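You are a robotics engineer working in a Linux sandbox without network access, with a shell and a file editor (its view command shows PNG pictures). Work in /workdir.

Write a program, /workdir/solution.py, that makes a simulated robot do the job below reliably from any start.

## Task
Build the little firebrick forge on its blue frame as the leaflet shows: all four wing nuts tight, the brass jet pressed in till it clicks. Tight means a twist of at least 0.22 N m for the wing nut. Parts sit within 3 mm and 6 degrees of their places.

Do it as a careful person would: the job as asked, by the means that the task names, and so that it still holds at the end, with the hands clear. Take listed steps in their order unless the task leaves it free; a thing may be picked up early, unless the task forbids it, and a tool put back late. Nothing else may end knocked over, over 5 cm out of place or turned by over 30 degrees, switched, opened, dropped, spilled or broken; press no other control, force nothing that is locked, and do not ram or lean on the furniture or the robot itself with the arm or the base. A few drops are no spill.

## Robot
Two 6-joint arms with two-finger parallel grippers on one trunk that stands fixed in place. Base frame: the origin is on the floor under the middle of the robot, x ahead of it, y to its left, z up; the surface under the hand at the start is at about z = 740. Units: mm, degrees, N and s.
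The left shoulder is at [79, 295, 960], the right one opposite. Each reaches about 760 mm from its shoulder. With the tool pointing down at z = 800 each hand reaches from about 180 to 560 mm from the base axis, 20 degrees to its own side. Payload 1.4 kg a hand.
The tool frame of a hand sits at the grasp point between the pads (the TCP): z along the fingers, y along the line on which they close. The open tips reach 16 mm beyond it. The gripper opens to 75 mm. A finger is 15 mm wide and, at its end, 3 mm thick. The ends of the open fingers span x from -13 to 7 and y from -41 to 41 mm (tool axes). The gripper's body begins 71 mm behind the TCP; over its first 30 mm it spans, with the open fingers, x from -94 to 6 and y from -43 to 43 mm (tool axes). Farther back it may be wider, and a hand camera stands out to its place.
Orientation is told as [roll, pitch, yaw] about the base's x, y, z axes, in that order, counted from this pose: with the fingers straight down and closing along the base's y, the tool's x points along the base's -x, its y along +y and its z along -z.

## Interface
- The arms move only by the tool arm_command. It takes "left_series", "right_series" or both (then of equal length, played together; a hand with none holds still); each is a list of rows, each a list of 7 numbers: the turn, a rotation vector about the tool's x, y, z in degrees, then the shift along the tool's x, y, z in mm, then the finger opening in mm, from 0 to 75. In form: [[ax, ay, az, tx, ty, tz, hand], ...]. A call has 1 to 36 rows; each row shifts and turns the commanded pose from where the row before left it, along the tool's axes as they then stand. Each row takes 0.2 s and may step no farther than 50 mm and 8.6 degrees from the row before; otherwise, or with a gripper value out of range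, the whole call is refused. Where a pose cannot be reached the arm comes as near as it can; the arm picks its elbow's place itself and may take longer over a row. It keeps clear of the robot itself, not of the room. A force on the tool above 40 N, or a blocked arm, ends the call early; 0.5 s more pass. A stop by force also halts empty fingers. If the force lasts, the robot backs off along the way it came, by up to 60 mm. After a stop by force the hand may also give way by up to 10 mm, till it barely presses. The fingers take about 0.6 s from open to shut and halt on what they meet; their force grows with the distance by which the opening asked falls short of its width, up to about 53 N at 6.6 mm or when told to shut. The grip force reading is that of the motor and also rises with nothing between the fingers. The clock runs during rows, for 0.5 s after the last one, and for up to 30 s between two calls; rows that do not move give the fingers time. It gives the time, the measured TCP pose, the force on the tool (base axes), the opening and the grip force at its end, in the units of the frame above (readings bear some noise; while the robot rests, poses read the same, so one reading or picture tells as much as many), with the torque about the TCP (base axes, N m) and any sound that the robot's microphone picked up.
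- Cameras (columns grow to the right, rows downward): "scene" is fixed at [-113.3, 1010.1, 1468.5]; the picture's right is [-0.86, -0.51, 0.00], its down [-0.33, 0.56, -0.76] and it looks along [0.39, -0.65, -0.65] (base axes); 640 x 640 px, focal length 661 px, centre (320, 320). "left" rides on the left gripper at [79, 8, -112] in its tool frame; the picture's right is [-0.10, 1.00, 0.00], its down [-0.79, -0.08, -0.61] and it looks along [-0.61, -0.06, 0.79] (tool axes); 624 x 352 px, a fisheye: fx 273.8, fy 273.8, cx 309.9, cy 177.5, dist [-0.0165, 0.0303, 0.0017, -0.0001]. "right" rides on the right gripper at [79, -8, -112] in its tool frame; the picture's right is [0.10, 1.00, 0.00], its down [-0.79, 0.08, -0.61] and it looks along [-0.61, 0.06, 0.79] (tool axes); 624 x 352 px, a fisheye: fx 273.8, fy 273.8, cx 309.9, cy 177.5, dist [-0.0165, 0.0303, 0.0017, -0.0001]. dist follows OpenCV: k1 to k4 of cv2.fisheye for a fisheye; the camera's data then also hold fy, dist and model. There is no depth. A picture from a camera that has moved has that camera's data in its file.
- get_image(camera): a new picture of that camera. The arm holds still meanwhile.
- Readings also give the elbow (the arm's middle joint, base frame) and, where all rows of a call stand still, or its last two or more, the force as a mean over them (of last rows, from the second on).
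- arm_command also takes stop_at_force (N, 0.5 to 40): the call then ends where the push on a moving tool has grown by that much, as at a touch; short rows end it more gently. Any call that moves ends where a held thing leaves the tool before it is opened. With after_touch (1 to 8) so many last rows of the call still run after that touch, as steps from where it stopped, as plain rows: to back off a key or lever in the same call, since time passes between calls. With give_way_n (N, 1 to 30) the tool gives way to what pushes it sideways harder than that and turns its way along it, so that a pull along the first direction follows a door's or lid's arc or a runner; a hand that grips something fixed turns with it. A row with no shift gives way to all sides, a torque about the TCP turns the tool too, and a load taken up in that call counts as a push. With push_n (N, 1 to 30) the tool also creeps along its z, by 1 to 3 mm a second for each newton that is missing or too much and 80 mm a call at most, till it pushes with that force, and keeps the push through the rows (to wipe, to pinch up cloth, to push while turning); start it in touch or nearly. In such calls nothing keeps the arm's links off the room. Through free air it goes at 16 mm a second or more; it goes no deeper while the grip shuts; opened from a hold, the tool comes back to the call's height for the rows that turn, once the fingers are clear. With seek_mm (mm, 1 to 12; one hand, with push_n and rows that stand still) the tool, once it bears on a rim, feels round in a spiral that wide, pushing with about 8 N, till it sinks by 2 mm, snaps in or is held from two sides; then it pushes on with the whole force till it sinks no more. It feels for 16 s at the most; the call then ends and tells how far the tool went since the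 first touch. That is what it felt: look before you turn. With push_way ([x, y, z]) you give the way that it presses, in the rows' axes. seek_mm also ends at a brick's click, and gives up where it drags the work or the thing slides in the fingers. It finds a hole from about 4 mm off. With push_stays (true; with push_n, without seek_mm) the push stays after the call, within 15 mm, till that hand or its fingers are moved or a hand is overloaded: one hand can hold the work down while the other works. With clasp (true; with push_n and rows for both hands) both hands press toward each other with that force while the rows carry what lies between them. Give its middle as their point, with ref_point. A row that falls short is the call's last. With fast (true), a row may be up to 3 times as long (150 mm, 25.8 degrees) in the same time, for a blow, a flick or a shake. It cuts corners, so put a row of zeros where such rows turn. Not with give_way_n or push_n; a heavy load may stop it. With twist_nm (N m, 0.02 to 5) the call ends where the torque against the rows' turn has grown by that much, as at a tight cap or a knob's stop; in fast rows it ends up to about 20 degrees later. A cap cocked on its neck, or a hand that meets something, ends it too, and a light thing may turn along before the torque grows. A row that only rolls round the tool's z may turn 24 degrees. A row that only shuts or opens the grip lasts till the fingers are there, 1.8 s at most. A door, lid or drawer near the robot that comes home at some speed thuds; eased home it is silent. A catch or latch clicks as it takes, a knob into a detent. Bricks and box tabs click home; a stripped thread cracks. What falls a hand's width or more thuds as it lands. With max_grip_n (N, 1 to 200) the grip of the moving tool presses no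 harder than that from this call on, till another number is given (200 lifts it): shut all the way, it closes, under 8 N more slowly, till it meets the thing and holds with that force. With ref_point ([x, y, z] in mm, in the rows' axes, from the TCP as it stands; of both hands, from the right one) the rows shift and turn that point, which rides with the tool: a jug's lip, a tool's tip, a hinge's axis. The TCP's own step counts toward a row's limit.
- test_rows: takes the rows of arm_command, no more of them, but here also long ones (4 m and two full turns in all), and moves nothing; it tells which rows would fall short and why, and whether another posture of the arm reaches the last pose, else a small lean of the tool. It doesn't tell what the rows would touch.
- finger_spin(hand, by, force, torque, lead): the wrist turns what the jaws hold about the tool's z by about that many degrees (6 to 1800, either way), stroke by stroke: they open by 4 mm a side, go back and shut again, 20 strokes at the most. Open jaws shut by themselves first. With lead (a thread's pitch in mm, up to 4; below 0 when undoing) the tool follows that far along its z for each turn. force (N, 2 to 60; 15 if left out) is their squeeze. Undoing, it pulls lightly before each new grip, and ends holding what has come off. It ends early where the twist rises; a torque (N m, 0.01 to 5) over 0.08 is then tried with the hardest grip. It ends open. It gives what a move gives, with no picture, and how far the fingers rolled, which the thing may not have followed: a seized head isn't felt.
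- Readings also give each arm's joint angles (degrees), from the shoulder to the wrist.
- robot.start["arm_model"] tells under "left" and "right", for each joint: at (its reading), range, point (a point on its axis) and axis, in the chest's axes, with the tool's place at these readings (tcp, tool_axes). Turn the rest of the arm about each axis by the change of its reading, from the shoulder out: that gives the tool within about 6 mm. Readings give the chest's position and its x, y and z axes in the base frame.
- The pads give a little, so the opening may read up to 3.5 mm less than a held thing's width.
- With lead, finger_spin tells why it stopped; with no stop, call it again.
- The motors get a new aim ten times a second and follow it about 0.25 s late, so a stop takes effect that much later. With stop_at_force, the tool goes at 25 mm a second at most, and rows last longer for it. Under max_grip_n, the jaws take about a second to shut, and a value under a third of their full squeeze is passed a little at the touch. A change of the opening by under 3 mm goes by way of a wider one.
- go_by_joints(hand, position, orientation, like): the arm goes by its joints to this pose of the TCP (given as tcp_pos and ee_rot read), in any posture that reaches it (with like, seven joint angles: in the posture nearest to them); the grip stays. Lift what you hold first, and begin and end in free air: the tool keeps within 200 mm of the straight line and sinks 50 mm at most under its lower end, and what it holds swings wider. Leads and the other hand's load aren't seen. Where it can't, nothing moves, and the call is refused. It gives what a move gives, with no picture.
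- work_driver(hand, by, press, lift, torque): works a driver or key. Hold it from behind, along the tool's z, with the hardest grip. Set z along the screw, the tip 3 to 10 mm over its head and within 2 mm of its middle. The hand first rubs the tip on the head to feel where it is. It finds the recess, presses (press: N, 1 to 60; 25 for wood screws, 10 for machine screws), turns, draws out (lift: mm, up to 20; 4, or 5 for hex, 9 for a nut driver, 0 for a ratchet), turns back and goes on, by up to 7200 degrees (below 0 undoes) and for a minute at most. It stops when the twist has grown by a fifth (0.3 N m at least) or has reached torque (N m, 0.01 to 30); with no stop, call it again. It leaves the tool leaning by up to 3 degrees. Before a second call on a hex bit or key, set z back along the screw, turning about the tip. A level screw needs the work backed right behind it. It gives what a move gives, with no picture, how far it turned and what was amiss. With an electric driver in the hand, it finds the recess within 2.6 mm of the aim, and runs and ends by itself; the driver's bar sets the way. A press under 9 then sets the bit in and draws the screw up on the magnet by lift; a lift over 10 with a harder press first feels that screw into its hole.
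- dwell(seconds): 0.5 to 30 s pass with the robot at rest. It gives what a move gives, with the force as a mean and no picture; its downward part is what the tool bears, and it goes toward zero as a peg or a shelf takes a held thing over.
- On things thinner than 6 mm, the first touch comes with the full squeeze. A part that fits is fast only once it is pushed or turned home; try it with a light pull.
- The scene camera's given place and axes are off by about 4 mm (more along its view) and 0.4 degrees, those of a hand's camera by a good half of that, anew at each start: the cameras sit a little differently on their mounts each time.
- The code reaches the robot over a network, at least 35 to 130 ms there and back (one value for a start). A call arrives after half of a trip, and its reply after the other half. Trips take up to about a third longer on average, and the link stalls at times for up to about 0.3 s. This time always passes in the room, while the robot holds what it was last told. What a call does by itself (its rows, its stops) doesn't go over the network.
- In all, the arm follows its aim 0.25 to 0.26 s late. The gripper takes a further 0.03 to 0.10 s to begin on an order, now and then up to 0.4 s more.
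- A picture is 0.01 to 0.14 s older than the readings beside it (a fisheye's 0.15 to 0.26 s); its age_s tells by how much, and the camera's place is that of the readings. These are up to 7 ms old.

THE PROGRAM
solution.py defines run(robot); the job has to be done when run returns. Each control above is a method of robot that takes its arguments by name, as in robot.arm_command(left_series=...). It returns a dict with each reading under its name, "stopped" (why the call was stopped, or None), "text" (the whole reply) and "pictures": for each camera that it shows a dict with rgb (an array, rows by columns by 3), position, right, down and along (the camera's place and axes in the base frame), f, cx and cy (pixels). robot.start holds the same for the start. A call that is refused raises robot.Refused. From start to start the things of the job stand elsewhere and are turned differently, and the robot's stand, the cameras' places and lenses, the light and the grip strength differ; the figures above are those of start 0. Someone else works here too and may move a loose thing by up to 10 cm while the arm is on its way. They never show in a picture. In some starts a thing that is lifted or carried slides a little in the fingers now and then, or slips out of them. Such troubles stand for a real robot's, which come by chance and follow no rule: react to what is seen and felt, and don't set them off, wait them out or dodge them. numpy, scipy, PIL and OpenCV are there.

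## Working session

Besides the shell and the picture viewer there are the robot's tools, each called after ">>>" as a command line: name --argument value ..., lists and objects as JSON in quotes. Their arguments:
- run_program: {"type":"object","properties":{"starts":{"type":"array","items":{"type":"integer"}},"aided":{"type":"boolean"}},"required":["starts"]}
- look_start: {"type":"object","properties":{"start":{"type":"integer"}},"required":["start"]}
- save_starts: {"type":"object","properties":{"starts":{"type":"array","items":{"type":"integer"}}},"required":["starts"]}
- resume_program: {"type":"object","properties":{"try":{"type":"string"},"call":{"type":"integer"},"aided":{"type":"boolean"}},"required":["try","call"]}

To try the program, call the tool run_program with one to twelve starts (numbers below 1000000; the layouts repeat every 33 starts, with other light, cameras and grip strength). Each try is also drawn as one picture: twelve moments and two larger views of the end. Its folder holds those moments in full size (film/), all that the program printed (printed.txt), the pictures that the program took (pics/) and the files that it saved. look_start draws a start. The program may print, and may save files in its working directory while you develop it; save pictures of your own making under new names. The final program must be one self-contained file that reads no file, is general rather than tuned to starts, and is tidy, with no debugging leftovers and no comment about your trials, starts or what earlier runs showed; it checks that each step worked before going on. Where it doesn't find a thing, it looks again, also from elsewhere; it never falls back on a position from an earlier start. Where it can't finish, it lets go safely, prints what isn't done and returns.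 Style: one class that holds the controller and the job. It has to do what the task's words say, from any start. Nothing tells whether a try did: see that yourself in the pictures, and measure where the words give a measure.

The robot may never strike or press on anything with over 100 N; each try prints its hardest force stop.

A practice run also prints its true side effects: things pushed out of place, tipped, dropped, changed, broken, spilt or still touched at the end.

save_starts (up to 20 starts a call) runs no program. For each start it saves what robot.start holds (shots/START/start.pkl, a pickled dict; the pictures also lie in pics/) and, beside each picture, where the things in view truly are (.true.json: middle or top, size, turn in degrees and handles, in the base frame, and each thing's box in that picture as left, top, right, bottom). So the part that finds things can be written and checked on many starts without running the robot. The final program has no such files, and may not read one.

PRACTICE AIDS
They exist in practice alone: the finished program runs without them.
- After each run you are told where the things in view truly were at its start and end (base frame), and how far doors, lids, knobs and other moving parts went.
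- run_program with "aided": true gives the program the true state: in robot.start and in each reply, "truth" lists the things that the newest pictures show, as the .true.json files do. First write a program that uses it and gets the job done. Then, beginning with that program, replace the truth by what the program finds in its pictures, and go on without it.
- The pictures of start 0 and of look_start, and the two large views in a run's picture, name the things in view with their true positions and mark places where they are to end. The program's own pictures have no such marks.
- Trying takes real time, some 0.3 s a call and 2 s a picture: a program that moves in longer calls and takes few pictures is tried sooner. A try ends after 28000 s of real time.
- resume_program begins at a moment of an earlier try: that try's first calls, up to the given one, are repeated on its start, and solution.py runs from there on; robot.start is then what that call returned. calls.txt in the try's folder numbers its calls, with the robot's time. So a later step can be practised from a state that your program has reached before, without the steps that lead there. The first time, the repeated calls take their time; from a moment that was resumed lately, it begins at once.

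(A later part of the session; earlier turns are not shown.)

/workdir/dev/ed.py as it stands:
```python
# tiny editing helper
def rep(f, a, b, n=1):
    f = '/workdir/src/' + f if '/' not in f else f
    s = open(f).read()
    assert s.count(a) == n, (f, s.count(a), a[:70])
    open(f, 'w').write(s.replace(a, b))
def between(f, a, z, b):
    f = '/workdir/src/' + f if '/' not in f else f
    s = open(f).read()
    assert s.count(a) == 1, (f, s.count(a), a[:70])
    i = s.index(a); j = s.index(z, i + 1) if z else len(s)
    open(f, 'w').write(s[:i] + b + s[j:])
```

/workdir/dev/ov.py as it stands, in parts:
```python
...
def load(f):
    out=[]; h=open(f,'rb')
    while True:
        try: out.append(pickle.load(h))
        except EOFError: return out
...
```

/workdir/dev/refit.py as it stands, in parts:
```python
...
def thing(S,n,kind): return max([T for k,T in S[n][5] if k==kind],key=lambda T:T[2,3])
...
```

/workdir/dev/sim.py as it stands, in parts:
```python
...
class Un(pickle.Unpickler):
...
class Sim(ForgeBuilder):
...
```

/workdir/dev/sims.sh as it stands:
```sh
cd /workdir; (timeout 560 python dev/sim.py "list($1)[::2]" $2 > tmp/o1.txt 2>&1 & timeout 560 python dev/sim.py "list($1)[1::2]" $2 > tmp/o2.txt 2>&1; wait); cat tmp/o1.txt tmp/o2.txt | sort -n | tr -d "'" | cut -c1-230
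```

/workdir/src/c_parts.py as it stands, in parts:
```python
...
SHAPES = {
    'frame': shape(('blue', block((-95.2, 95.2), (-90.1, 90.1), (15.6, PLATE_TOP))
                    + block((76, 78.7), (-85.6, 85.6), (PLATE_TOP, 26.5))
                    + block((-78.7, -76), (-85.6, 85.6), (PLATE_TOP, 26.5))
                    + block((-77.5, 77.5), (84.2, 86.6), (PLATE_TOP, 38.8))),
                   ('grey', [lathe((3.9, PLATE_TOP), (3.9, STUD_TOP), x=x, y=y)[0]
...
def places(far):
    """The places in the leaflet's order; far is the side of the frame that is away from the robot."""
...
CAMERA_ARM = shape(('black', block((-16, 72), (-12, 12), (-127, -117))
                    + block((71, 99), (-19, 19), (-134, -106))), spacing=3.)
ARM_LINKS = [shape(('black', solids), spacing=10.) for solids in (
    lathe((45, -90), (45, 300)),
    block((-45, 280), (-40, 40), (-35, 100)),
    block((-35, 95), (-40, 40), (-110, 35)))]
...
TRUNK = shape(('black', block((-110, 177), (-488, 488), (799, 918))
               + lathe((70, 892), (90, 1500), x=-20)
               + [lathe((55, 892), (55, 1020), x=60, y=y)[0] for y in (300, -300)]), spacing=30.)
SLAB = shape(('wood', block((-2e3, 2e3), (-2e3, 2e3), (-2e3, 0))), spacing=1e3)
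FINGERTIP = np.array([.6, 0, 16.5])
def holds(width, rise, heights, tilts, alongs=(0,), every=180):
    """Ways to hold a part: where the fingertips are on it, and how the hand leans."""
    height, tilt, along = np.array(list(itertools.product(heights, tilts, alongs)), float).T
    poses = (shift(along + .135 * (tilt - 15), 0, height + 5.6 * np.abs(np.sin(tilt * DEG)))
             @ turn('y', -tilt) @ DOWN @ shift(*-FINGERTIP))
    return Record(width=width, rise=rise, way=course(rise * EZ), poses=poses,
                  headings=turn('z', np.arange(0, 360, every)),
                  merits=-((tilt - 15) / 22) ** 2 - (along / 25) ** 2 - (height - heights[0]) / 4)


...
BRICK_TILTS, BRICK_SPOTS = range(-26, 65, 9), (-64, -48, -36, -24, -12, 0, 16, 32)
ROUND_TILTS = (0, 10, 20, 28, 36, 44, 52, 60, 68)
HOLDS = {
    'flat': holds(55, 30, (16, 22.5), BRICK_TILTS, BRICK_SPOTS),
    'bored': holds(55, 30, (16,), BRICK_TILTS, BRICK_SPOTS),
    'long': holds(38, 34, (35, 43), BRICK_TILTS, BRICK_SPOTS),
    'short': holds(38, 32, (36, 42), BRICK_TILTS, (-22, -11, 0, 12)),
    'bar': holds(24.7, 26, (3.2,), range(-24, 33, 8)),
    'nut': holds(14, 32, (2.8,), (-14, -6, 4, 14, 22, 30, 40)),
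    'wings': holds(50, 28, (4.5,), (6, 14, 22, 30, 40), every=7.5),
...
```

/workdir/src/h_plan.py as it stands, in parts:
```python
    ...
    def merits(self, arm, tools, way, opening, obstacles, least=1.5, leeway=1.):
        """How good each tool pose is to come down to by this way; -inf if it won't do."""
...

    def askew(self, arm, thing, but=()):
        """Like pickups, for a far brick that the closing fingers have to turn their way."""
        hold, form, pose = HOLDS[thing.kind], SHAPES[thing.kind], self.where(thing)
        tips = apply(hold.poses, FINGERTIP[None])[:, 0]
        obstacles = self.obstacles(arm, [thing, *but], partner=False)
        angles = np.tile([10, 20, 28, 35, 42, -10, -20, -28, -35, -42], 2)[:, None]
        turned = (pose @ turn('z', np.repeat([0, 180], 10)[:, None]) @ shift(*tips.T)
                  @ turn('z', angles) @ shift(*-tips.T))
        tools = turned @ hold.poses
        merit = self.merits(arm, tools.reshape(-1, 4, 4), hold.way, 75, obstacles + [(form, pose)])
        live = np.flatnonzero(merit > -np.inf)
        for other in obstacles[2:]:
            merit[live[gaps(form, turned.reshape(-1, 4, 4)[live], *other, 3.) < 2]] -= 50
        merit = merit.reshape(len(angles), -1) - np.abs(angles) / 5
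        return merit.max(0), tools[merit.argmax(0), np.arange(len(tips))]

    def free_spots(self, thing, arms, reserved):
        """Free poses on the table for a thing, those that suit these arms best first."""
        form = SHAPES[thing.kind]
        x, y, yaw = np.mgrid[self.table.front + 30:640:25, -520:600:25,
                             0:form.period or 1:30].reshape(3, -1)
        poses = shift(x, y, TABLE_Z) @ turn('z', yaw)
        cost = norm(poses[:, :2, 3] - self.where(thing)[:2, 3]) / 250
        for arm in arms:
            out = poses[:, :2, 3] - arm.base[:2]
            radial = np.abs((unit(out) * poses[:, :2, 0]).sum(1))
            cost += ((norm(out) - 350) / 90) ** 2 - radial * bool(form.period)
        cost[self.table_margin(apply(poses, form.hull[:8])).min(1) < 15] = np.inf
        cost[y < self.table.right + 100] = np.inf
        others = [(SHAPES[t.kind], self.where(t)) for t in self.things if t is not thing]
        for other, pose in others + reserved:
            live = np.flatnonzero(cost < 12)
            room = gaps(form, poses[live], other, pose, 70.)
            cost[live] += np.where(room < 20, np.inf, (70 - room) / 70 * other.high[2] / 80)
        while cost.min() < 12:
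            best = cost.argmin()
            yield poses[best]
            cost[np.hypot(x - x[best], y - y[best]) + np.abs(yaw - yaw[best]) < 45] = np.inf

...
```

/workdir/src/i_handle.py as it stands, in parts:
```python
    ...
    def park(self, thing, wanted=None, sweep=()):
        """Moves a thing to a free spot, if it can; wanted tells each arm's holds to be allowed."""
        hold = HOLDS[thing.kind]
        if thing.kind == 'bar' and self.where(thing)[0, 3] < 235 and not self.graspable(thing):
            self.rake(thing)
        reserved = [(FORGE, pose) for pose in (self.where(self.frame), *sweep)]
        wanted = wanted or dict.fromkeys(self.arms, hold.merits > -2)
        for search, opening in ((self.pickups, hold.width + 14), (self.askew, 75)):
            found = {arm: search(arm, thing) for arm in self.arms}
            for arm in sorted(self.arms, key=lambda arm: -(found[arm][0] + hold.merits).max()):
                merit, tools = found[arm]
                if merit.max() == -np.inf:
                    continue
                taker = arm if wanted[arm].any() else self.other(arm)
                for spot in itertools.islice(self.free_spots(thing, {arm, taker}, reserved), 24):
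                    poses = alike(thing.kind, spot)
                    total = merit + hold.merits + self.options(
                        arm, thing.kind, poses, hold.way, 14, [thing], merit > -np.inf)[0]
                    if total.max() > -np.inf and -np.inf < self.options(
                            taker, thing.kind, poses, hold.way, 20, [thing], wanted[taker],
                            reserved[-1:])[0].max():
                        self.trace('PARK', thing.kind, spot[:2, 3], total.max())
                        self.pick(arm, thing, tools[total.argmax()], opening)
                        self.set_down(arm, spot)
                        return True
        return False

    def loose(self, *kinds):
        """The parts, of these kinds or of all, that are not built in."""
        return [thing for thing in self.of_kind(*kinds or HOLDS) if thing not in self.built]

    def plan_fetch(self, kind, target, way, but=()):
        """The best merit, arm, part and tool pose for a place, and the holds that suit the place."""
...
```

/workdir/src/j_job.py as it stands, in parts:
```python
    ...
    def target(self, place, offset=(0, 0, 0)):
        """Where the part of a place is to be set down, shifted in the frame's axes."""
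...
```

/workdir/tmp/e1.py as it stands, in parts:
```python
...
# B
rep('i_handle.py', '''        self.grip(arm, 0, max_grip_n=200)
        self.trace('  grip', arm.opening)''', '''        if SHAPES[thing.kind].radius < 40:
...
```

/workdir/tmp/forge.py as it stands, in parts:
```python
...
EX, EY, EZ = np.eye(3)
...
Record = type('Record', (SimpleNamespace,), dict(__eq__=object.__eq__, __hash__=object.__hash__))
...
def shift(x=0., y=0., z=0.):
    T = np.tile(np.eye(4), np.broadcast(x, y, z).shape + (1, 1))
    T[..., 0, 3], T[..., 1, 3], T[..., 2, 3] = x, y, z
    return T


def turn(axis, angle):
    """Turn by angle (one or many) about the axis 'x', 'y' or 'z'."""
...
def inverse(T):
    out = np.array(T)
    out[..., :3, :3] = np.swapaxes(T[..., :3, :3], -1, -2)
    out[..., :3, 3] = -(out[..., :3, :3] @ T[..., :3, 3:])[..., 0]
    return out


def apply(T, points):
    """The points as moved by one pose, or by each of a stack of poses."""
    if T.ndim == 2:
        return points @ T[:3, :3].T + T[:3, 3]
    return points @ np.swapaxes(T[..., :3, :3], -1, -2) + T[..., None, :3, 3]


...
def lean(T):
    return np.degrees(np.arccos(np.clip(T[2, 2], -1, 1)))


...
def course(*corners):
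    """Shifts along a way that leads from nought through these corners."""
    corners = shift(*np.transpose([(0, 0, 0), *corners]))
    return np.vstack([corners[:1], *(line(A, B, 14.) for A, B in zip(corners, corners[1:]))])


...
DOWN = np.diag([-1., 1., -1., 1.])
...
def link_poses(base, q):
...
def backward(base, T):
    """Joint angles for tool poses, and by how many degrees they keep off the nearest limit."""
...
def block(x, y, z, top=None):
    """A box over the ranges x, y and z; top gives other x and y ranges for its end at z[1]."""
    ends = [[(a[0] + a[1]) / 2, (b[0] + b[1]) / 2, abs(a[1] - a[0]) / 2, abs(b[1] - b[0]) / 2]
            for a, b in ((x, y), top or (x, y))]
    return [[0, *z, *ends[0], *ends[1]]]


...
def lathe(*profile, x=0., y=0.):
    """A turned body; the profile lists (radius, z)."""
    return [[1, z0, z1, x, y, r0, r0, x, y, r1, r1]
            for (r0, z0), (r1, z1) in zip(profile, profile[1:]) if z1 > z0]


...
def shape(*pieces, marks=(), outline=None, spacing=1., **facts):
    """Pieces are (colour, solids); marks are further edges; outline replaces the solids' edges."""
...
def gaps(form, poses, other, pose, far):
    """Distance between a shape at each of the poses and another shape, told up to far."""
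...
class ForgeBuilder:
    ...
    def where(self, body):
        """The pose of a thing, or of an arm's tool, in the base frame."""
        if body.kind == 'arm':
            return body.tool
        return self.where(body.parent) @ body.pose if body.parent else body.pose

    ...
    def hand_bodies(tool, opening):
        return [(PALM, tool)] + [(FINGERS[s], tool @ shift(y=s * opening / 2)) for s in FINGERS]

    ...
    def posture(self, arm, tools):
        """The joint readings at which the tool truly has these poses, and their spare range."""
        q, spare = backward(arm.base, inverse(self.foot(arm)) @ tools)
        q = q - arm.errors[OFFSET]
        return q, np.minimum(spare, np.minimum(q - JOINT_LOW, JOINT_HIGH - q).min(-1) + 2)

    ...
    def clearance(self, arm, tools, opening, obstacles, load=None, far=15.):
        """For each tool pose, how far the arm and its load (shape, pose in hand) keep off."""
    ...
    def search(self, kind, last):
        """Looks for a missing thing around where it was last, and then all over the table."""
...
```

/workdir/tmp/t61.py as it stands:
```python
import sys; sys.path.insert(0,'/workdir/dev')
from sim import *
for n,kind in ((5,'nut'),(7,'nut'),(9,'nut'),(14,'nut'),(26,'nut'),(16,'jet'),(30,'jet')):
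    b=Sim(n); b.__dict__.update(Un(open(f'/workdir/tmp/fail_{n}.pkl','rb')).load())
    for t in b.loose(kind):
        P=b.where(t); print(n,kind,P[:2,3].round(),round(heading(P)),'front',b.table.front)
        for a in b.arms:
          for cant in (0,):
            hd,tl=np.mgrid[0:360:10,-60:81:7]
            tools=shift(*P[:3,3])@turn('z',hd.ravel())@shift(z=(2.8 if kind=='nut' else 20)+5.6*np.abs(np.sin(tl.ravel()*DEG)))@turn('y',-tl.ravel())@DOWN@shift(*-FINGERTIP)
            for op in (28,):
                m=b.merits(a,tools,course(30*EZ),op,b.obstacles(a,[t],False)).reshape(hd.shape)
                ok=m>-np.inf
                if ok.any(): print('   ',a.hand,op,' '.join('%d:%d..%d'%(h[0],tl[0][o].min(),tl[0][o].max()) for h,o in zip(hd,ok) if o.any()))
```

View /workdir/tmp/m.png

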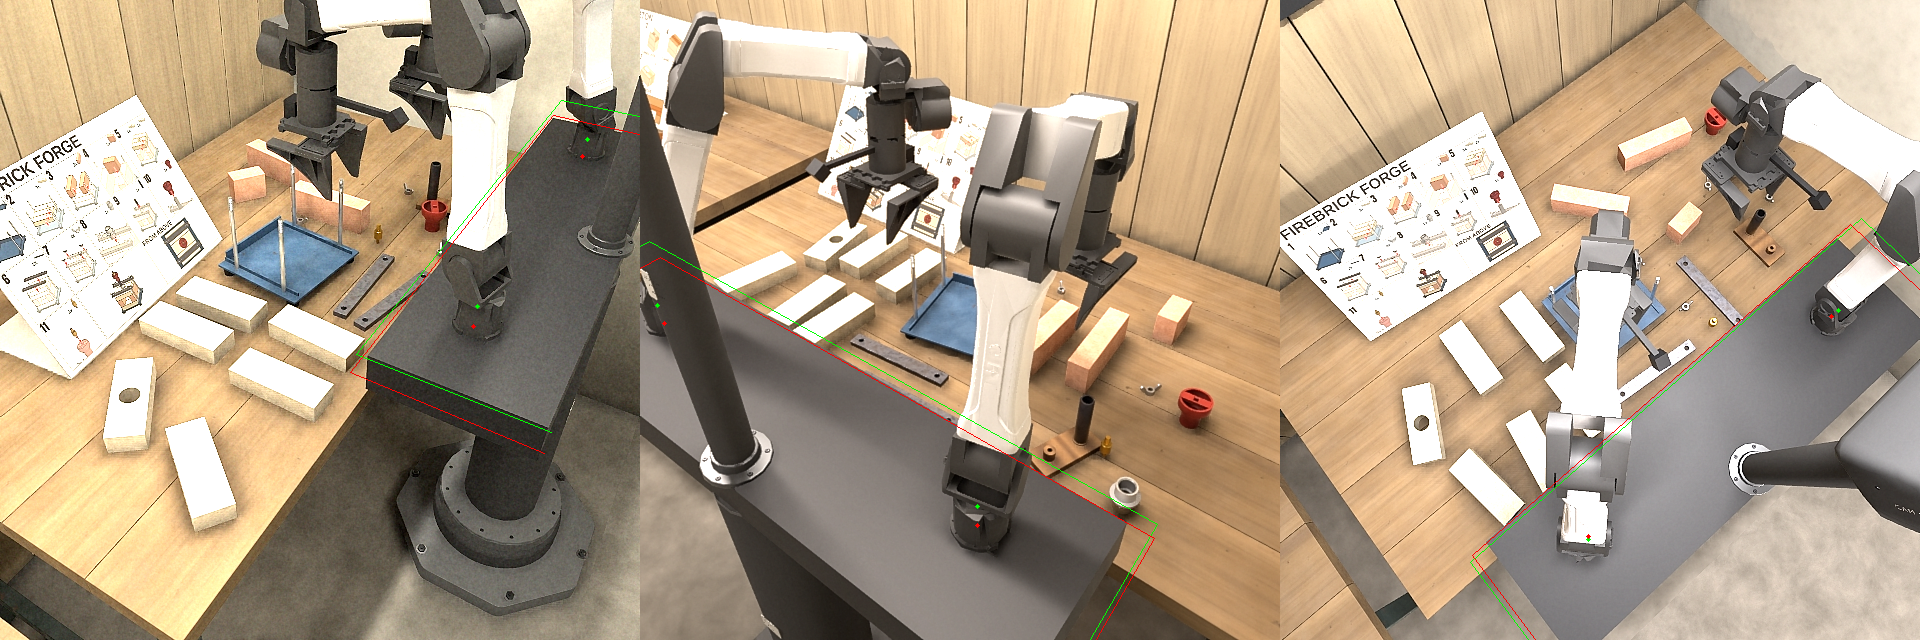

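```bash
cd /workdir && grep -n "def gaps" -A22 src/b_shapes.py; grep -n "def distance" -A8 src/b_shapes.py; grep -n "def block" -A12 src/b_shapes.py; cat > tmp/t64.py <<'E'
import sys; sys.path.insert(0,'/workdir/dev')
from sim import *
import re
out=pickle.load(open('runs/046_start28/lim.pkl','rb'))
b=Sim(28); a=b.arms[0]
np.set_printoptions(precision=0)
for X,Z,B in ((155,848,790),(150,848,790),(150,845,785)):
  rows=[]
  for y,z,yaw,tilt,cant,op,T,txt in out:
    m=re.search(r"\(row (\d+): the arm would meet the robot's body; short by ([\d.]+) mm and ([\d.]+)",txt)
    if not m or int(m.group(1))<3 or float(m.group(3))>0: continue
    k=int(m.group(1))
    P=shift(-3*(k-1)+float(m.group(2)))@T
    links=link_poses(a.base,backward(a.base,P)[0])[1:4]
    bodies=b.hand_bodies(P,op)+[(CAMERA_ARM,P)]+list(zip(ARM_LINKS[1:],links[1:]))
    g=[];w=[]
    for f,Q in bodies:
        p=apply(Q,f.hull); d=np.hypot(np.maximum(p[:,0]-X,0),np.maximum(np.maximum(p[:,2]-Z,B-p[:,2]),0)); g.append(d.min()); w.append(apply(inverse(P),p[d.argmin()]))
    g=np.array(g)
    rows.append((g.argmin(),g.min(),y,z,yaw,tilt,cant,op,apply(P,FINGERTIP)[0],*w[g.argmin()],*g))
  rows=np.array(rows); print(X,Z,B)
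  for k,n in enumerate(['palm','f+','f-','cam','fore','wrist']):
    r=rows[(rows[:,0]==k)]
    if len(r): print(n,len(r),np.percentile(r[:,1],[0,10,25,50,75,90,100]))
r=rows[np.argsort(rows[:,1])];  print(r[:8]);print(r[-8:])
E
python tmp/t64.py
```

```text
156:def gaps(form, poses, other, pose, far):
157-    """Distance between a shape at each of the poses and another shape, told up to far."""
158-    between = inverse(pose) @ poses
159-    out = np.full(len(poses), far)
160-    near = np.flatnonzero(distance(other.solids, apply(between, form.centre[None]))[:, 0]
161-                          < form.radius + far)
162-    if len(near):
163-        out[near] = np.minimum(
164-            distance(other.solids, apply(between[near], form.hull)).min(1),
165-            distance(form.solids, apply(inverse(between[near]), other.hull)).min(1))
166-    return np.minimum(out, far)
86:def distance(solids, points):
87-    """Distance of the points from the nearest of the solids, below zero inside."""
88-    nearest = np.inf
89-    for solid in solids:
90-        middle, half = section(solid, points[..., 2])
91-        off = np.abs(points[..., :2] - middle)
92-        if solid[0]:
93-            side = norm(off) - half[..., 0]
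94-        else:
6:def block(x, y, z, top=None):
7-    """A box over the ranges x, y and z; top gives other x and y ranges for its end at z[1]."""
8-    ends = [[(a[0] + a[1]) / 2, (b[0] + b[1]) / 2, abs(a[1] - a[0]) / 2, abs(b[1] - b[0]) / 2]
9-            for a, b in ((x, y), top or (x, y))]
10-    return [[0, *z, *ends[0], *ends[1]]]
11-
12-
13-def cuboid(length, width, height):
14-    return block((-length / 2, length / 2), (-width / 2, width / 2), (0, height))
15-
16-
17-def lathe(*profile, x=0., y=0.):
18-    """A turned body; the profile lists (radius, z)."""
155 848 790
palm 111 [ 0. 13. 18. 23. 27. 29. 34.]
f+ 18 [ 1. 14. 17. 20. 22. 23. 25.]
f- 39 [14. 17. 19. 21. 24. 29. 31.]
cam 45 [ 0.  0.  2.  7. 13. 17. 24.]
wrist 11 [ 0.  0.  3.  9. 18. 19. 21.]
150 848 790
palm 100 [ 0. 19. 24. 28. 32. 34. 38.]
f+ 18 [ 6. 19. 22. 25. 27. 28. 29.]
f- 39 [18. 22. 24. 26. 29. 34. 36.]
cam 55 [ 0.  3.  7. 12. 19. 25. 30.]
wrist 12 [ 0.  0.  2. 12. 23. 23. 24.]
150 845 785
palm 105 [ 0. 18. 24. 28. 32. 34. 40.]
f+ 18 [ 6. 19. 22. 25. 27. 28. 30.]
f- 39 [20. 22. 24. 26. 29. 33. 37.]
cam 50 [ 0.  3.  7. 13. 18. 24. 32.]
wrist 12 [ 0.  0.  5. 13. 24. 24. 25.]
[[   5.    0.  352.  760.  113.  -38.  -19.   28.  262.  -55.   60. -162.    1.   33.   77.   32.   62.    0.]
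 [   3.    0.  380.  760.  -46.   26.  -10.   44.  227.   99.  -19. -108.   19.   75.   23.    0.  106.   68.]
 [   3.    0.  389.  760.  -53.   23.    9.   44.  245.   99.  -19. -108.   19.   84.   26.    0.  105.   58.]
 [   0.    0.  417.  745.  135.  -33.   -9.   44.  260.  -65.   21. -137.    0.   14.   44.   25.   61.    0.]
 [   3.    0.  404.  745.  -48.   20.    0.    0.  232.   99.  -19. -108.   19.   63.   40.    0.   99.   54.]
 [   5.    0.   -7.  745. -115.  -36.    0.   28.  252.  -74.  -41. -149.    7.   72.   27.   54.   27.    0.]
 [   3.    2.  146.  745.  -60.   13.    0.   28.  231.   99.  -19. -108.   25.   83.   34.    2.   96.   81.]
 [   3.    2.   71.  760.  -57.   37.    0.    0.  254.   99.  -11. -134.   29.   78.   53.    2.   93.   76.]]
[[   0.   36.  303.  760.   -2.   -2.    0.    0.  196.   12.  -44.  -62.   36.   41.   40.   40.  106.   87.]
 [   0.   36.  181.  745.   62.  -28.   19.    0.  188.   12.   44.  -62.   36.   45.   50.   73.   96.   97.]
 [   2.   37.    3.  760. -140.   39.    0.    0.  216.  -85.  -24.  -49.   38.   52.   37.  118.  110.  108.]
 [   2.   37.  219.  745. -109.   37.    0.   28.  233.  -94.  -40.  -54.   37.   90.   37.   95.   96.   80.]
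 [   0.   37.  -18.  745. -125.   21.  -17.    0.  224.  -96.  -38.  -62.   37.   64.   41.  120.  117.  105.]
 [   0.   38.  379.  760.  104.   34.    0.   28.  230.  -70.   45.  -62.   38.   38.   89.   91.  104.   81.]
 [   0.   38.  129.  745. -112.   38.   -7.    0.  219.  -76.  -45.  -62.   38.   71.   49.   99.   94.  104.]
 [   0.   40.  172.  760. -123.   19.    0.    0.  252.  -96.  -37.  -62.   40.   70.   45.  118.  113.  112.]]
```

```bash
cd /workdir && python - <<'E'
import sys; sys.path.insert(0,'dev')
from ed import *
between('c_parts.py',"TRUNK = shape","SLAB =",'''TRUNK = shape(('black', block((-110, 177), (-464, 464), (770, 856))
               + block((-110, 177), (-464, 464), (856, 871), top=((-110, 163), (-464, 464)))
               + lathe((70, 848), (90, 1500), x=-20)
               + [lathe((55, 848), (55, 1020), x=60, y=y)[0] for y in (300, -300)]), spacing=30.)
''')
E
python tmp/t61.py
```

```text
5 nut [ 221. -206.] 15 front 175.0
    left 28 30:-18..-11 40:-18..-11 50:-18..-18 230:45..52 240:45..52 250:52..52
    right 28 0:-32..-11 10:-11..-11 20:-18..-11 30:-18..-11 40:-18..-11 50:-18..-11 60:-18..-11 70:-18..-18 80:-32..-25 280:-32..-25 290:-32..-11 300:-32..-11 310:-32..-11 320:-32..-11 330:-32..-11 340:-32..-11 350:-32..-11
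7 nut [ 222. -192.] 80 front 175.0
    left 28 20:-11..-11 30:-32..-11 40:-32..-11 50:-18..-11 210:45..52 220:45..45
    right 28 0:-32..-11 10:-32..-11 20:-32..-11 30:-11..-11 40:-11..-11 50:-11..-11 110:45..45 290:-18..-11 300:-18..-11
9 nut [ 202. -385.] 49 front 175.0
    right 28 40:-18..-18
14 nut [ 202. -213.] 141 front 175.0
    left 28 30:-25..-11 40:-25..-18 210:52..52
    right 28 0:-18..-11 10:-18..-11 20:-11..-11 30:-11..-11 40:-18..-18 330:-18..-11 340:-18..-11 350:-18..-11
14 nut [703. -55.] 20 front 175.0
    right 28 20:52..52 30:52..52 40:52..52 50:52..52
26 nut [211. -92.] 152 front 175.0
    left 28 320:-11..-11
    right 28 300:-32..-25 310:-32..-18 320:-32..-11
26 nut [679.  20.] 100 front 175.0
16 jet [ 208. -118.] 0 front 175.0
    left 28 0:-18..3 10:-18..3 20:-4..-4 190:38..38 340:-11..-4 350:-11..3
    right 28 120:52..52 310:-25..-18 320:-32..-11 330:-32..-11 340:-25..-4 350:-25..3
30 jet [ 190. -122.] 0 front 175.0
    left 28 0:-25..-4 10:-18..-11 350:-18..-11
    right 28 0:-25..-18 330:-39..-39 340:-39..-18 350:-46..-11
```

```bash
cd /workdir && python - <<'E'
import sys; sys.path.insert(0,'dev')
from ed import *
between('c_parts.py',"TRUNK = shape","SLAB =",'''TRUNK = shape(('black', block((-110, 176), (-464, 464), (770, 859)) + lathe((70, 848), (90, 1500), x=-20)
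               + [lathe((55, 848), (55, 1020), x=60, y=y)[0] for y in (300, -300)]), spacing=30.)
''')
E
python tmp/t61.py; cat > tmp/t65.py <<'E'
import sys; sys.path.insert(0,'/workdir/dev')
from sim import *
import re
out=pickle.load(open('runs/046_start28/lim.pkl','rb'))
b=Sim(28); a=b.arms[0]; rows=[]
for y,z,yaw,tilt,cant,op,T,txt in out:
    m=re.search(r"\(row (\d+): the arm would meet the robot's body; short by ([\d.]+) mm and ([\d.]+)",txt)
    if not m or int(m.group(1))<3 or float(m.group(3))>0: continue
    P=shift(-3*(int(m.group(1))-1)+float(m.group(2)))@T
    rows.append((b.clearance(a,P[None],op,[(TRUNK,np.eye(4))],far=30.)[0],yaw,tilt,cant,op,z))
rows=np.array(rows); print(np.percentile(rows[:,0],[0,10,25,50,75,90,95,100])); print(rows[np.argsort(-rows[:,0])][:14].round())
m=np.abs(rows[:,1])<50; print(np.percentile(rows[m,0],[0,10,25,50,75,90,95,100]))
E
python tmp/t65.py
```

```text
5 nut [ 221. -206.] 15 front 175.0
    left 28 30:-18..-4 40:-18..-4 50:-18..-18 230:45..52 240:45..52 250:52..52
    right 28 0:-32..-4 10:-11..-4 20:-18..-4 30:-18..-4 40:-18..-4 50:-18..-4 60:-18..-11 70:-18..-11 80:-32..-25 280:-32..-25 290:-32..-11 300:-32..-11 310:-32..-4 320:-32..-4 330:-32..-4 340:-32..-4 350:-32..-4
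7 nut [ 222. -192.] 80 front 175.0
    left 28 20:-11..-4 30:-32..-4 40:-32..-4 50:-18..-4 210:45..52 220:45..45
    right 28 0:-32..-4 10:-32..-4 20:-32..-4 30:-11..-4 40:-11..-4 50:-11..-4 110:45..45 280:-18..-18 290:-18..-11 300:-18..-4 310:-4..-4 320:-4..-4 330:-4..-4 340:-4..-4 350:-4..-4
9 nut [ 202. -385.] 49 front 175.0
    right 28 40:-18..-18 340:-4..-4
14 nut [ 202. -213.] 141 front 175.0
    left 28 30:-25..-11 40:-25..-18 210:52..52
    right 28 0:-18..-4 10:-18..-4 20:-11..-4 30:-11..-11 40:-18..-18 330:-18..-11 340:-18..-4 350:-18..-4
14 nut [703. -55.] 20 front 175.0
    right 28 20:52..52 30:52..52 40:52..52 50:52..52
26 nut [211. -92.] 152 front 175.0
    left 28 320:-11..-11
    right 28 290:-32..-32 300:-32..-25 310:-32..-18 320:-32..-11
26 nut [679.  20.] 100 front 175.0
16 jet [ 208. -118.] 0 front 175.0
    left 28 0:-18..3 10:-18..3 20:-4..-4 30:-4..-4 190:38..38 330:-4..-4 340:-11..-4 350:-11..3
    right 28 110:59..59 120:52..52 300:-25..-25 310:-25..-18 320:-32..-11 330:-32..-4 340:-25..-4 350:-25..3
30 jet [ 190. -122.] 0 front 175.0
    left 28 0:-25..-4 10:-18..-11 350:-18..-11
    right 28 0:-25..-18 330:-39..-25 340:-39..-18 350:-46..-11
[-25.51 -13.47  -8.59  -2.77   1.3    3.8    4.48   7.58]
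[[   8. -140.   39.    0.    0.  760.]
 [   8. -123.   19.    0.    0.  760.]
 [   7.   62.  -28.   19.    0.  745.]
 [   7. -109.   37.    0.   28.  745.]
 [   7. -120.   26.    0.   28.  760.]
 [   7. -112.   38.   -7.    0.  745.]
 [   6.  104.   34.    0.   28.  760.]
 [   6. -125.   21.  -17.    0.  745.]
 [   6.  -91.   -4.  -16.   28.  745.]
 [   5. -110.    7.    0.   28.  760.]
 [   5.  -82.  -27.    0.   28.  760.]
 [   4.  -97.   37.    0.    0.  760.]
 [   4. -101.  -15.   -9.   28.  745.]
 [   4.  -83.  -26.    0.   28.  745.]]
[-20.18 -14.21 -11.58  -9.18  -5.22  -2.09  -1.43  -0.01]
```

```bash
cd /workdir && python - <<'E'
import sys; sys.path.insert(0,'dev')
from ed import *
rep('c_parts.py',"[lathe((55, 848), (55, 1020), x=60, y=y)[0]","[lathe((42, 848), (60, 1020), x=60, y=y)[0]")
rep('c_parts.py',"ROUND_TILTS = (0, 10,","ROUND_TILTS = (-27, -18, -9, 0, 10,")
rep('c_parts.py',"holds(24.7, 26, (3.2,), range(-24, 33, 8))","holds(24.7, 26, (3.2,), range(-24, 41, 8), (0, -14, -28))")
rep('c_parts.py',"(-14, -6, 4, 14, 22, 30, 40))","(-26, -18, -11, -4, 4, 14, 22, 30, 38, 45, 51))")
rep('c_parts.py',"    return Record(width=width, rise=rise,","    return Record(width=width, wide=min(3.3 * width, 75), rise=rise,")
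between('h_plan.py','    def askew','    def free_spots','''    def askew(self, arm, thing, but=()):
        """Like pickups, for a thing that the closing fingers have to turn their way."""
        hold, form, pose = HOLDS[thing.kind], SHAPES[thing.kind], self.where(thing)
        tips = apply(hold.poses, FINGERTIP[None])[:, 0]
        pivots = shift(*tips.T * (thing.kind != 'nut'))
        obstacles = self.obstacles(arm, [thing, *but], partner=False)
        angles = np.arange(10, 91, 10) if thing.kind == 'nut' else np.array([10, 20, 28, 35, 42])
        angles = np.r_[angles, -angles, angles, -angles][:, None]
        turned = (pose @ turn('z', np.repeat([0, 180], len(angles) // 2)[:, None]) @ pivots
                  @ turn('z', angles) @ inverse(pivots))
        tools = turned @ hold.poses
        merit = self.merits(arm, tools.reshape(-1, 4, 4), hold.way, hold.wide,
                            obstacles + [(form, pose)])
        live = np.flatnonzero(merit > -np.inf)
        for other in obstacles[2:]:
            merit[live[gaps(form, turned.reshape(-1, 4, 4)[live], *other, 3.) < 2]] -= 50
        merit = merit.reshape(len(angles), -1) - np.abs(angles) / 5
        return merit.max(0), tools[merit.argmax(0), np.arange(len(tips))]

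''')
rep('i_handle.py',"(self.askew, 75)","(self.askew, hold.wide)")
E
sh dev/sims.sh '[5,6,7,9,14,16,19,21,25,26,28,30]'
```

```text
5 [441.  28.] 90 19 ok parks [long, short, bell, [223.47, bar, nut, jet] turn [25/14, 25/14, 25/14, 21/22, 19/30, 21/22] push [46, 1, 37, 1, 37, 10, 10, 10, 10] 24s
6 [413.  -3.] -90 12 no free way @[build, fit, fetch, pick, reach, travel] PICK nut right [ 404.17 -221.18  760.19] tilt 30 [-2.03 -0.    5.6 ] [ parks [bar] turn [23/22] push [28, 28, 1, 46, 19, 10, 10] 16s
7 [433.  27.] -90 13 the nut sits badly in the hand @[build, fit, fetch, make_way, <genexpr>, park, set_down, bring] PICK nut right [ 222.68 -192.87  760.04] tilt 18 [3.86 2.23 4.53] [  7 parks [bar, long, nut] turn [21/30, 21/22,
9 [422.  -3.] -91 19 ok parks [long, bar, nut] turn [23/22, 23/22, 23/22, 25/14, 25/14, 25/14] push [28, 28, 1, 37, 19, 10, 10, 10, 10] 23s
14 [421.  19.] -90 19 ok parks [long, long, nut, short, nut] turn [21/22, 23/22, 21/22, 25/14, 25/14, 25/14] push [28, 46, 10, 28, 1, 10, 10, 10, 10] 24s
16 [383.  37.] -180 19 ok parks [long, short, nozzle, nut, bar, bar, long, nut] turn [25/14, 19/22, 25/14, 25/14, 23/14, 25/14] push [28, 1, 1, 19, 19, 10, 10, 10, 19] 26s
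19 [409.  38.] 90 19 ok parks [nut, [215.19, bar, bar] turn [25/14, 25/14, 25/14, 23/14, 21/22, 23/14] push [37, 19, 46, 1, 28, 10, 10, 10, 10] 25s
21 [412.  58.] -90 19 ok parks [nut, bar, bar, long, short] turn [19/30, 25/14, 19/30, 25/14, 25/14, 25/14] push [28, 37, 10, 10, 1, 10, 10, 10, 10] 27s
25 [413.  38.] -90 19 ok parks [nut, bar, nut, long, long] turn [21/30, 25/14, 21/30, 25/14, 25/14, 25/14] push [28, 37, 10, 46, 19, 10, 10, 10, 10] 30s
26 [440.  19.] -90 14 no way to bring a nut to its place @[build, fit, fetch] FETCH nut -inf [11, 7] parks [long, nut, short] turn [19/30, 21/22, 19/30, 25/14] push [28, 46, 1, 37, 1, 10, 10] 22s
28 [372. -12.] -91 10 no way to bring a bar to its place @[build, fit, fetch] RAKE [201.54  -4.14] left -inf tilt 20 [-63.06  45.79  96.95  45.49 -1 parks [flat, [201.54, nut, [201.54, bar, [201.54] turn [] push [28, 10, 1, 28, 19
30 [354.  58.] -90 19 ok parks [nut, nut, nut, bar, bar] turn [25/14, 25/14, 25/14, 25/14, 25/14, 25/14] push [28, 19, 19, 1, 1, 10, 10, 10, 10] 33s
```

```bash
cd /workdir && cat > tmp/t66.py <<'E'
import sys; sys.path.insert(0,'/workdir/dev')
from sim import *
def load(n):
    b=Sim(n); b.__dict__.update(Un(open(f'/workdir/tmp/fail_{n}.pkl','rb')).load()); return b
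def who(b,a,T,op,ld=None):
    o=[]
    for f,P in b.obstacles(a):
        c=b.clearance(a,T[None],op,[(f,P)],ld,20.)[0]
        if c<20: o.append((next((k for k in SHAPES if SHAPES[k] is f),'trunk' if f is TRUNK else 'slab' if f is SLAB else 'arm'),round(c,1)))
    return o
if __name__=='__main__':
    b=load(6); print('\n'.join(b.log[-3:])); a=b.arms[1]
    print('now',a.q,who(b,a,a.tool,a.opening),b.arms[0].q,who(b,b.arms[0],b.arms[0].tool,50))
    p=b.places[12]; way=course(*p.entry@b.where(b.frame)[:3,:3].T)
    m,arm,t,tool,w=b.plan_fetch('nut',b.target(p),way); print(b.posture(arm,tool))
    for up in (0,32,62,97,137,177,222): T=shift(z=up)@tool; print(up,b.posture(arm,T)[1],who(b,arm,T,28))
    b=load(7); print('\n'.join(b.log[-8:])); a=b.arms[1]; print(a.held.pose, lean(b.where(a.held)))
    b=load(26); t=b.loose('nut')[0]; print(b.where(t)[:3,3])
    for a in b.arms:
        br=np.degrees(np.arctan2(*(b.where(t)[:3,3]-a.base)[1::-1]))
        for tilt in (45,51,55):
          for d in (-20,0,20):
            T=shift(*b.where(t)[:3,3]+7*EZ)@turn('z',br+d)@turn('y',-tilt)@DOWN@shift(*-FINGERTIP)
            print(a.hand,tilt,d,*b.posture(a,T),who(b,a,T,46))
E
python tmp/t66.py
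```

```text
DONE nut [ 0.   0.  -6.5]
FETCH nut 13.4 [10, 4]
PICK nut right [ 404.17 -221.18  760.19] tilt 30 [-2.03 -0.    5.6 ] [ 20.46  34.16 117.09  23.25 -28.72 -77.97]
now [27.69 31.41 73.01 52.74  1.68  1.58] [] [ 36.64  -3.4  106.2   74.04   0.98  -4.18] []
(array([ 20.46,  34.16, 117.09,  23.25, -28.72, -77.97]), np.float64(38.63121589904661))
0 38.63121589904661 [('slab', np.float64(2.8)), ('frame', np.float64(8.9)), ('flat', np.float64(16.1)), ('flat', np.float64(18.0)), ('long', np.float64(3.9)), ('bar', np.float64(12.2)), ('nut', np.float64(6.7)), ('nut', np.float64(6.9))]
32 38.66439415494315 [('frame', np.float64(9.7)), ('flat', np.float64(4.2)), ('long', np.float64(4.9)), ('bar', np.float64(6.5))]
62 38.69542945653693 [('frame', np.float64(7.6)), ('flat', np.float64(4.2)), ('long', np.float64(19.3)), ('bar', np.float64(-6.4))]
97 38.731552800500864 [('frame', np.float64(9.1)), ('bar', np.float64(7.2))]
137 31.002180471570227 []
177 22.292540189011348 []
222 12.280075393281692 []
TURN left 28.6 21 tilt 22 [-26.01  48.82  51.45  78.79  20.73  77.08] [-19.91  48.23  52.52  77.63 -22.28 -77.21]
TURN right 26.2 21 tilt 30 [24.85 53.03 44.29 78.17 28.11 77.76] [ 36.35  53.07  44.    78.39 -30.91 -80.94]
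DONE nut [ 0.   0.  -6.5]
FETCH nut -inf [9, 11]
PARK nut [230. -20.] 5.4
PICK nut right [ 222.68 -192.87  760.04] tilt 18 [3.86 2.23 4.53] [  7.85  20.55 151.89  12.45  15.92 -78.65]
  grip 0.0
  inhand [0. 0. 0.] [0. 0. 0.]
[[ 0.82  0.48  0.31 -5.03]
 [ 0.5  -0.87 -0.    0.  ]
 [ 0.27  0.15 -0.95 19.43]
 [ 0.    0.    0.    1.  ]] 0.8952203892650524
[679.  20. 740.]
left 45 -20 [-20.66  90.65  13.36  33.84 -17.96 -16.26] -6.0 [('slab', np.float64(3.0)), ('frame', np.float64(-17.3)), ('flat', np.float64(-12.1)), ('bored', np.float64(2.6)), ('long', np.float64(16.1)), ('bar', np.float64(11.3)), ('bar', np.float64(-19.3)), ('nut', np.float64(-32.4)), ('nut', np.float64(11.0))]
left 45 0 [-23.91  84.15  27.15  24.14  -1.79   0.69] 0.8966648659453327 [('slab', np.float64(3.0)), ('frame', np.float64(-26.8)), ('flat', np.float64(-21.1)), ('bored', np.float64(-2.0)), ('flat', np.float64(-10.2)), ('long', np.float64(-3.0)), ('short', np.float64(6.2)), ('bar', np.float64(19.3)), ('bar', np.float64(-23.8)), ('nut', np.float64(-32.8)), ('nut', np.float64(7.1))]
left 45 20 [-27.15  90.61  13.36  33.93  14.36  17.62] -6.0 [('slab', np.float64(3.0)), ('frame', np.float64(-10.3)), ('flat', np.float64(-20.5)), ('bored', np.float64(-7.0)), ('flat', np.float64(-10.2)), ('flat', np.float64(6.7)), ('long', np.float64(3.6)), ('short', np.float64(-9.9)), ('bar', np.float64(1.2)), ('bar', np.float64(-25.5)), ('nut', np.float64(-34.1)), ('nut', np.float64(4.9))]
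left 51 -20 [-20.02  79.32  40.49  12.14 -20.07 -14.91] 7.5665318250112215 [('slab', np.float64(2.6)), ('frame', np.float64(-11.9)), ('flat', np.float64(-14.0)), ('bored', np.float64(5.5)), ('long', np.float64(-5.8)), ('bar', np.float64(-27.9)), ('nut', np.float64(-27.3)), ('nut', np.float64(11.2))]
left 51 0 [-23.91  75.53  48.91   5.    -1.77   0.72] 11.776405518329636 [('slab', np.float64(2.6)), ('frame', np.float64(-41.7)), ('flat', np.float64(-28.7)), ('bored', np.float64(-17.5)), ('flat', np.float64(-7.2)), ('flat', np.float64(10.4)), ('long', np.float64(-8.6)), ('short', np.float64(5.4)), ('bar', np.float64(11.6)), ('bar', np.float64(-34.0)), ('nut', np.float64(-42.4)), ('nut', np.float64(7.1))]
left 51 20 [-27.8   79.22  40.58  12.22  16.52  16.35] 7.610417282691641 [('slab', np.float64(2.6)), ('frame', np.float64(-8.2)), ('flat', np.float64(-21.3)), ('bored', np.float64(-21.0)), ('flat', np.float64(-10.9)), ('flat', np.float64(5.1)), ('long', np.float64(-6.3)), ('short', np.float64(-6.7)), ('bar', np.float64(5.1)), ('bar', np.float64(-35.8)), ('nut', np.float64(-31.1)), ('nut', np.float64(4.9))]
left 55 -20 [-19.61  76.16  50.05   1.73 -21.41 -13.85] 12.348213596283113 [('slab', np.float64(-5.3)), ('frame', np.float64(-8.4)), ('flat', np.float64(-7.4)), ('bored', np.float64(8.8)), ('long', np.float64(-2.9)), ('bar', np.float64(20.0)), ('bar', np.float64(-24.4)), ('nut', np.float64(-23.8)), ('nut', np.float64(11.1))]
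left 55 0 [-23.91  73.12  57.07  -4.76  -1.76   0.74] 15.857907112307384 [('slab', np.float64(-5.3)), ('frame', np.float64(-13.7)), ('flat', np.float64(-29.0)), ('bored', np.float64(-25.5)), ('flat', np.float64(-8.1)), ('flat', np.float64(-1.5)), ('long', np.float64(-11.5)), ('short', np.float64(9.7)), ('bar', np.float64(-0.1)), ('bar', np.float64(-38.1)), ('nut', np.float64(-38.8)), ('nut', np.float64(7.1))]
left 55 20 [-28.22  76.05  50.13   1.85  17.89  15.33] 12.385901889584169 [('slab', np.float64(-5.3)), ('frame', np.float64(-9.9)), ('flat', np.float64(-8.5)), ('bored', np.float64(-34.8)), ('flat', np.float64(-11.2)), ('flat', np.float64(-5.5)), ('long', np.float64(-13.1)), ('long', np.float64(13.1)), ('short', np.float64(0.6)), ('bar', np.float64(-5.9)), ('bar', np.float64(-35.3)), ('nut', np.float64(-27.5)), ('nut', np.float64(4.9))]
right 45 -20 [ 30.69  90.51  13.5   34.77 -16.74 -14.57] -6.0 [('slab', np.float64(3.0)), ('frame', np.float64(-11.8)), ('flat', np.float64(-20.4)), ('bored', np.float64(-11.0)), ('flat', np.float64(-10.2)), ('flat', np.float64(3.2)), ('long', np.float64(-2.3)), ('short', np.float64(-10.1)), ('bar', np.float64(-1.8)), ('bar', np.float64(-27.9)), ('nut', np.float64(-14.0)), ('nut', np.float64(-40.2)), ('nut', np.float64(4.6))]
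right 45 0 [27.56 90.77 13.5  32.06 -0.64  2.25] -6.0 [('slab', np.float64(3.0)), ('frame', np.float64(-32.2)), ('flat', np.float64(-22.4)), ('bored', np.float64(-7.7)), ('flat', np.float64(-6.9)), ('flat', np.float64(12.2)), ('long', np.float64(-2.5)), ('short', np.float64(7.6)), ('bar', np.float64(2.4)), ('bar', np.float64(-27.0)), ('nut', np.float64(0.2)), ('nut', np.float64(-38.3)), ('nut', np.float64(5.4))]
right 45 20 [24.43 90.55 13.5  34.62 15.48 19.07] -6.0 [('slab', np.float64(3.0)), ('frame', np.float64(-10.6)), ('flat', np.float64(-12.1)), ('bored', np.float64(10.5)), ('long', np.float64(12.6)), ('bar', np.float64(-21.1)), ('nut', np.float64(-23.2)), ('nut', np.float64(7.7))]
right 51 -20 [ 31.31  92.34  13.5   27.06 -18.88 -13.26] -6.0 [('slab', np.float64(2.6)), ('frame', np.float64(-9.7)), ('flat', np.float64(-27.0)), ('bored', np.float64(-23.2)), ('flat', np.float64(-10.9)), ('flat', np.float64(-7.3)), ('long', np.float64(-8.4)), ('short', np.float64(-6.2)), ('bar', np.float64(-10.0)), ('bar', np.float64(-36.5)), ('nut', np.float64(-20.6)), ('nut', np.float64(-39.2)), ('nut', np.float64(4.6))]
right 51 0 [27.57 86.06 27.06 17.21 -0.67  2.24] 0.7808385615822617 [('slab', np.float64(2.6)), ('frame', np.float64(-36.9)), ('flat', np.float64(-28.9)), ('bored', np.float64(-15.6)), ('flat', np.float64(-10.9)), ('flat', np.float64(11.5)), ('long', np.float64(-8.3)), ('short', np.float64(6.8)), ('bar', np.float64(4.9)), ('bar', np.float64(-37.6)), ('nut', np.float64(0.2)), ('nut', np.float64(-44.9)), ('nut', np.float64(5.4))]
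right 51 20 [23.82 92.39 13.5  26.87 17.56 17.72] -6.0 [('slab', np.float64(2.6)), ('frame', np.float64(-5.2)), ('flat', np.float64(-6.5)), ('bored', np.float64(15.6)), ('long', np.float64(-3.7)), ('bar', np.float64(-20.5)), ('nut', np.float64(-17.9)), ('nut', np.float64(7.7))]
right 55 -20 [ 31.71  85.77  29.86  13.27 -20.24 -12.22] 2.182456989889104 [('slab', np.float64(-5.3)), ('frame', np.float64(-11.0)), ('flat', np.float64(-34.6)), ('bored', np.float64(-34.1)), ('flat', np.float64(-11.9)), ('flat', np.float64(-10.5)), ('long', np.float64(17.6)), ('long', np.float64(-15.3)), ('short', np.float64(-7.8)), ('bar', np.float64(-10.1)), ('bar', np.float64(-41.9)), ('nut', np.float64(-14.0)), ('nut', np.float64(-35.7)), ('nut', np.float64(4.6))]
right 55 0 [27.57 80.15 42.23  3.95 -0.69  2.24] 8.364305691803832 [('slab', np.float64(-5.3)), ('frame', np.float64(-13.5)), ('flat', np.float64(-24.5)), ('bored', np.float64(-15.6)), ('flat', np.float64(-6.0)), ('flat', np.float64(9.8)), ('long', np.float64(-16.5)), ('short', np.float64(10.5)), ('bar', np.float64(1.5)), ('bar', np.float64(-40.2)), ('nut', np.float64(0.2)), ('nut', np.float64(-44.9)), ('nut', np.float64(5.4))]
right 55 20 [23.43 85.61 30.31 12.83 18.88 16.66] 2.4051546340383894 [('slab', np.float64(-5.3)), ('frame', np.float64(-1.7)), ('flat', np.float64(-2.8)), ('bored', np.float64(18.9)), ('long', np.float64(0.4)), ('bar', np.float64(-17.0)), ('nut', np.float64(-14.5)), ('nut', np.float64(7.7))]
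```

```bash
cd /workdir && C=3 python dev/map.py '[26,28,14,7,31,19]'
```

```text
(no output)
```

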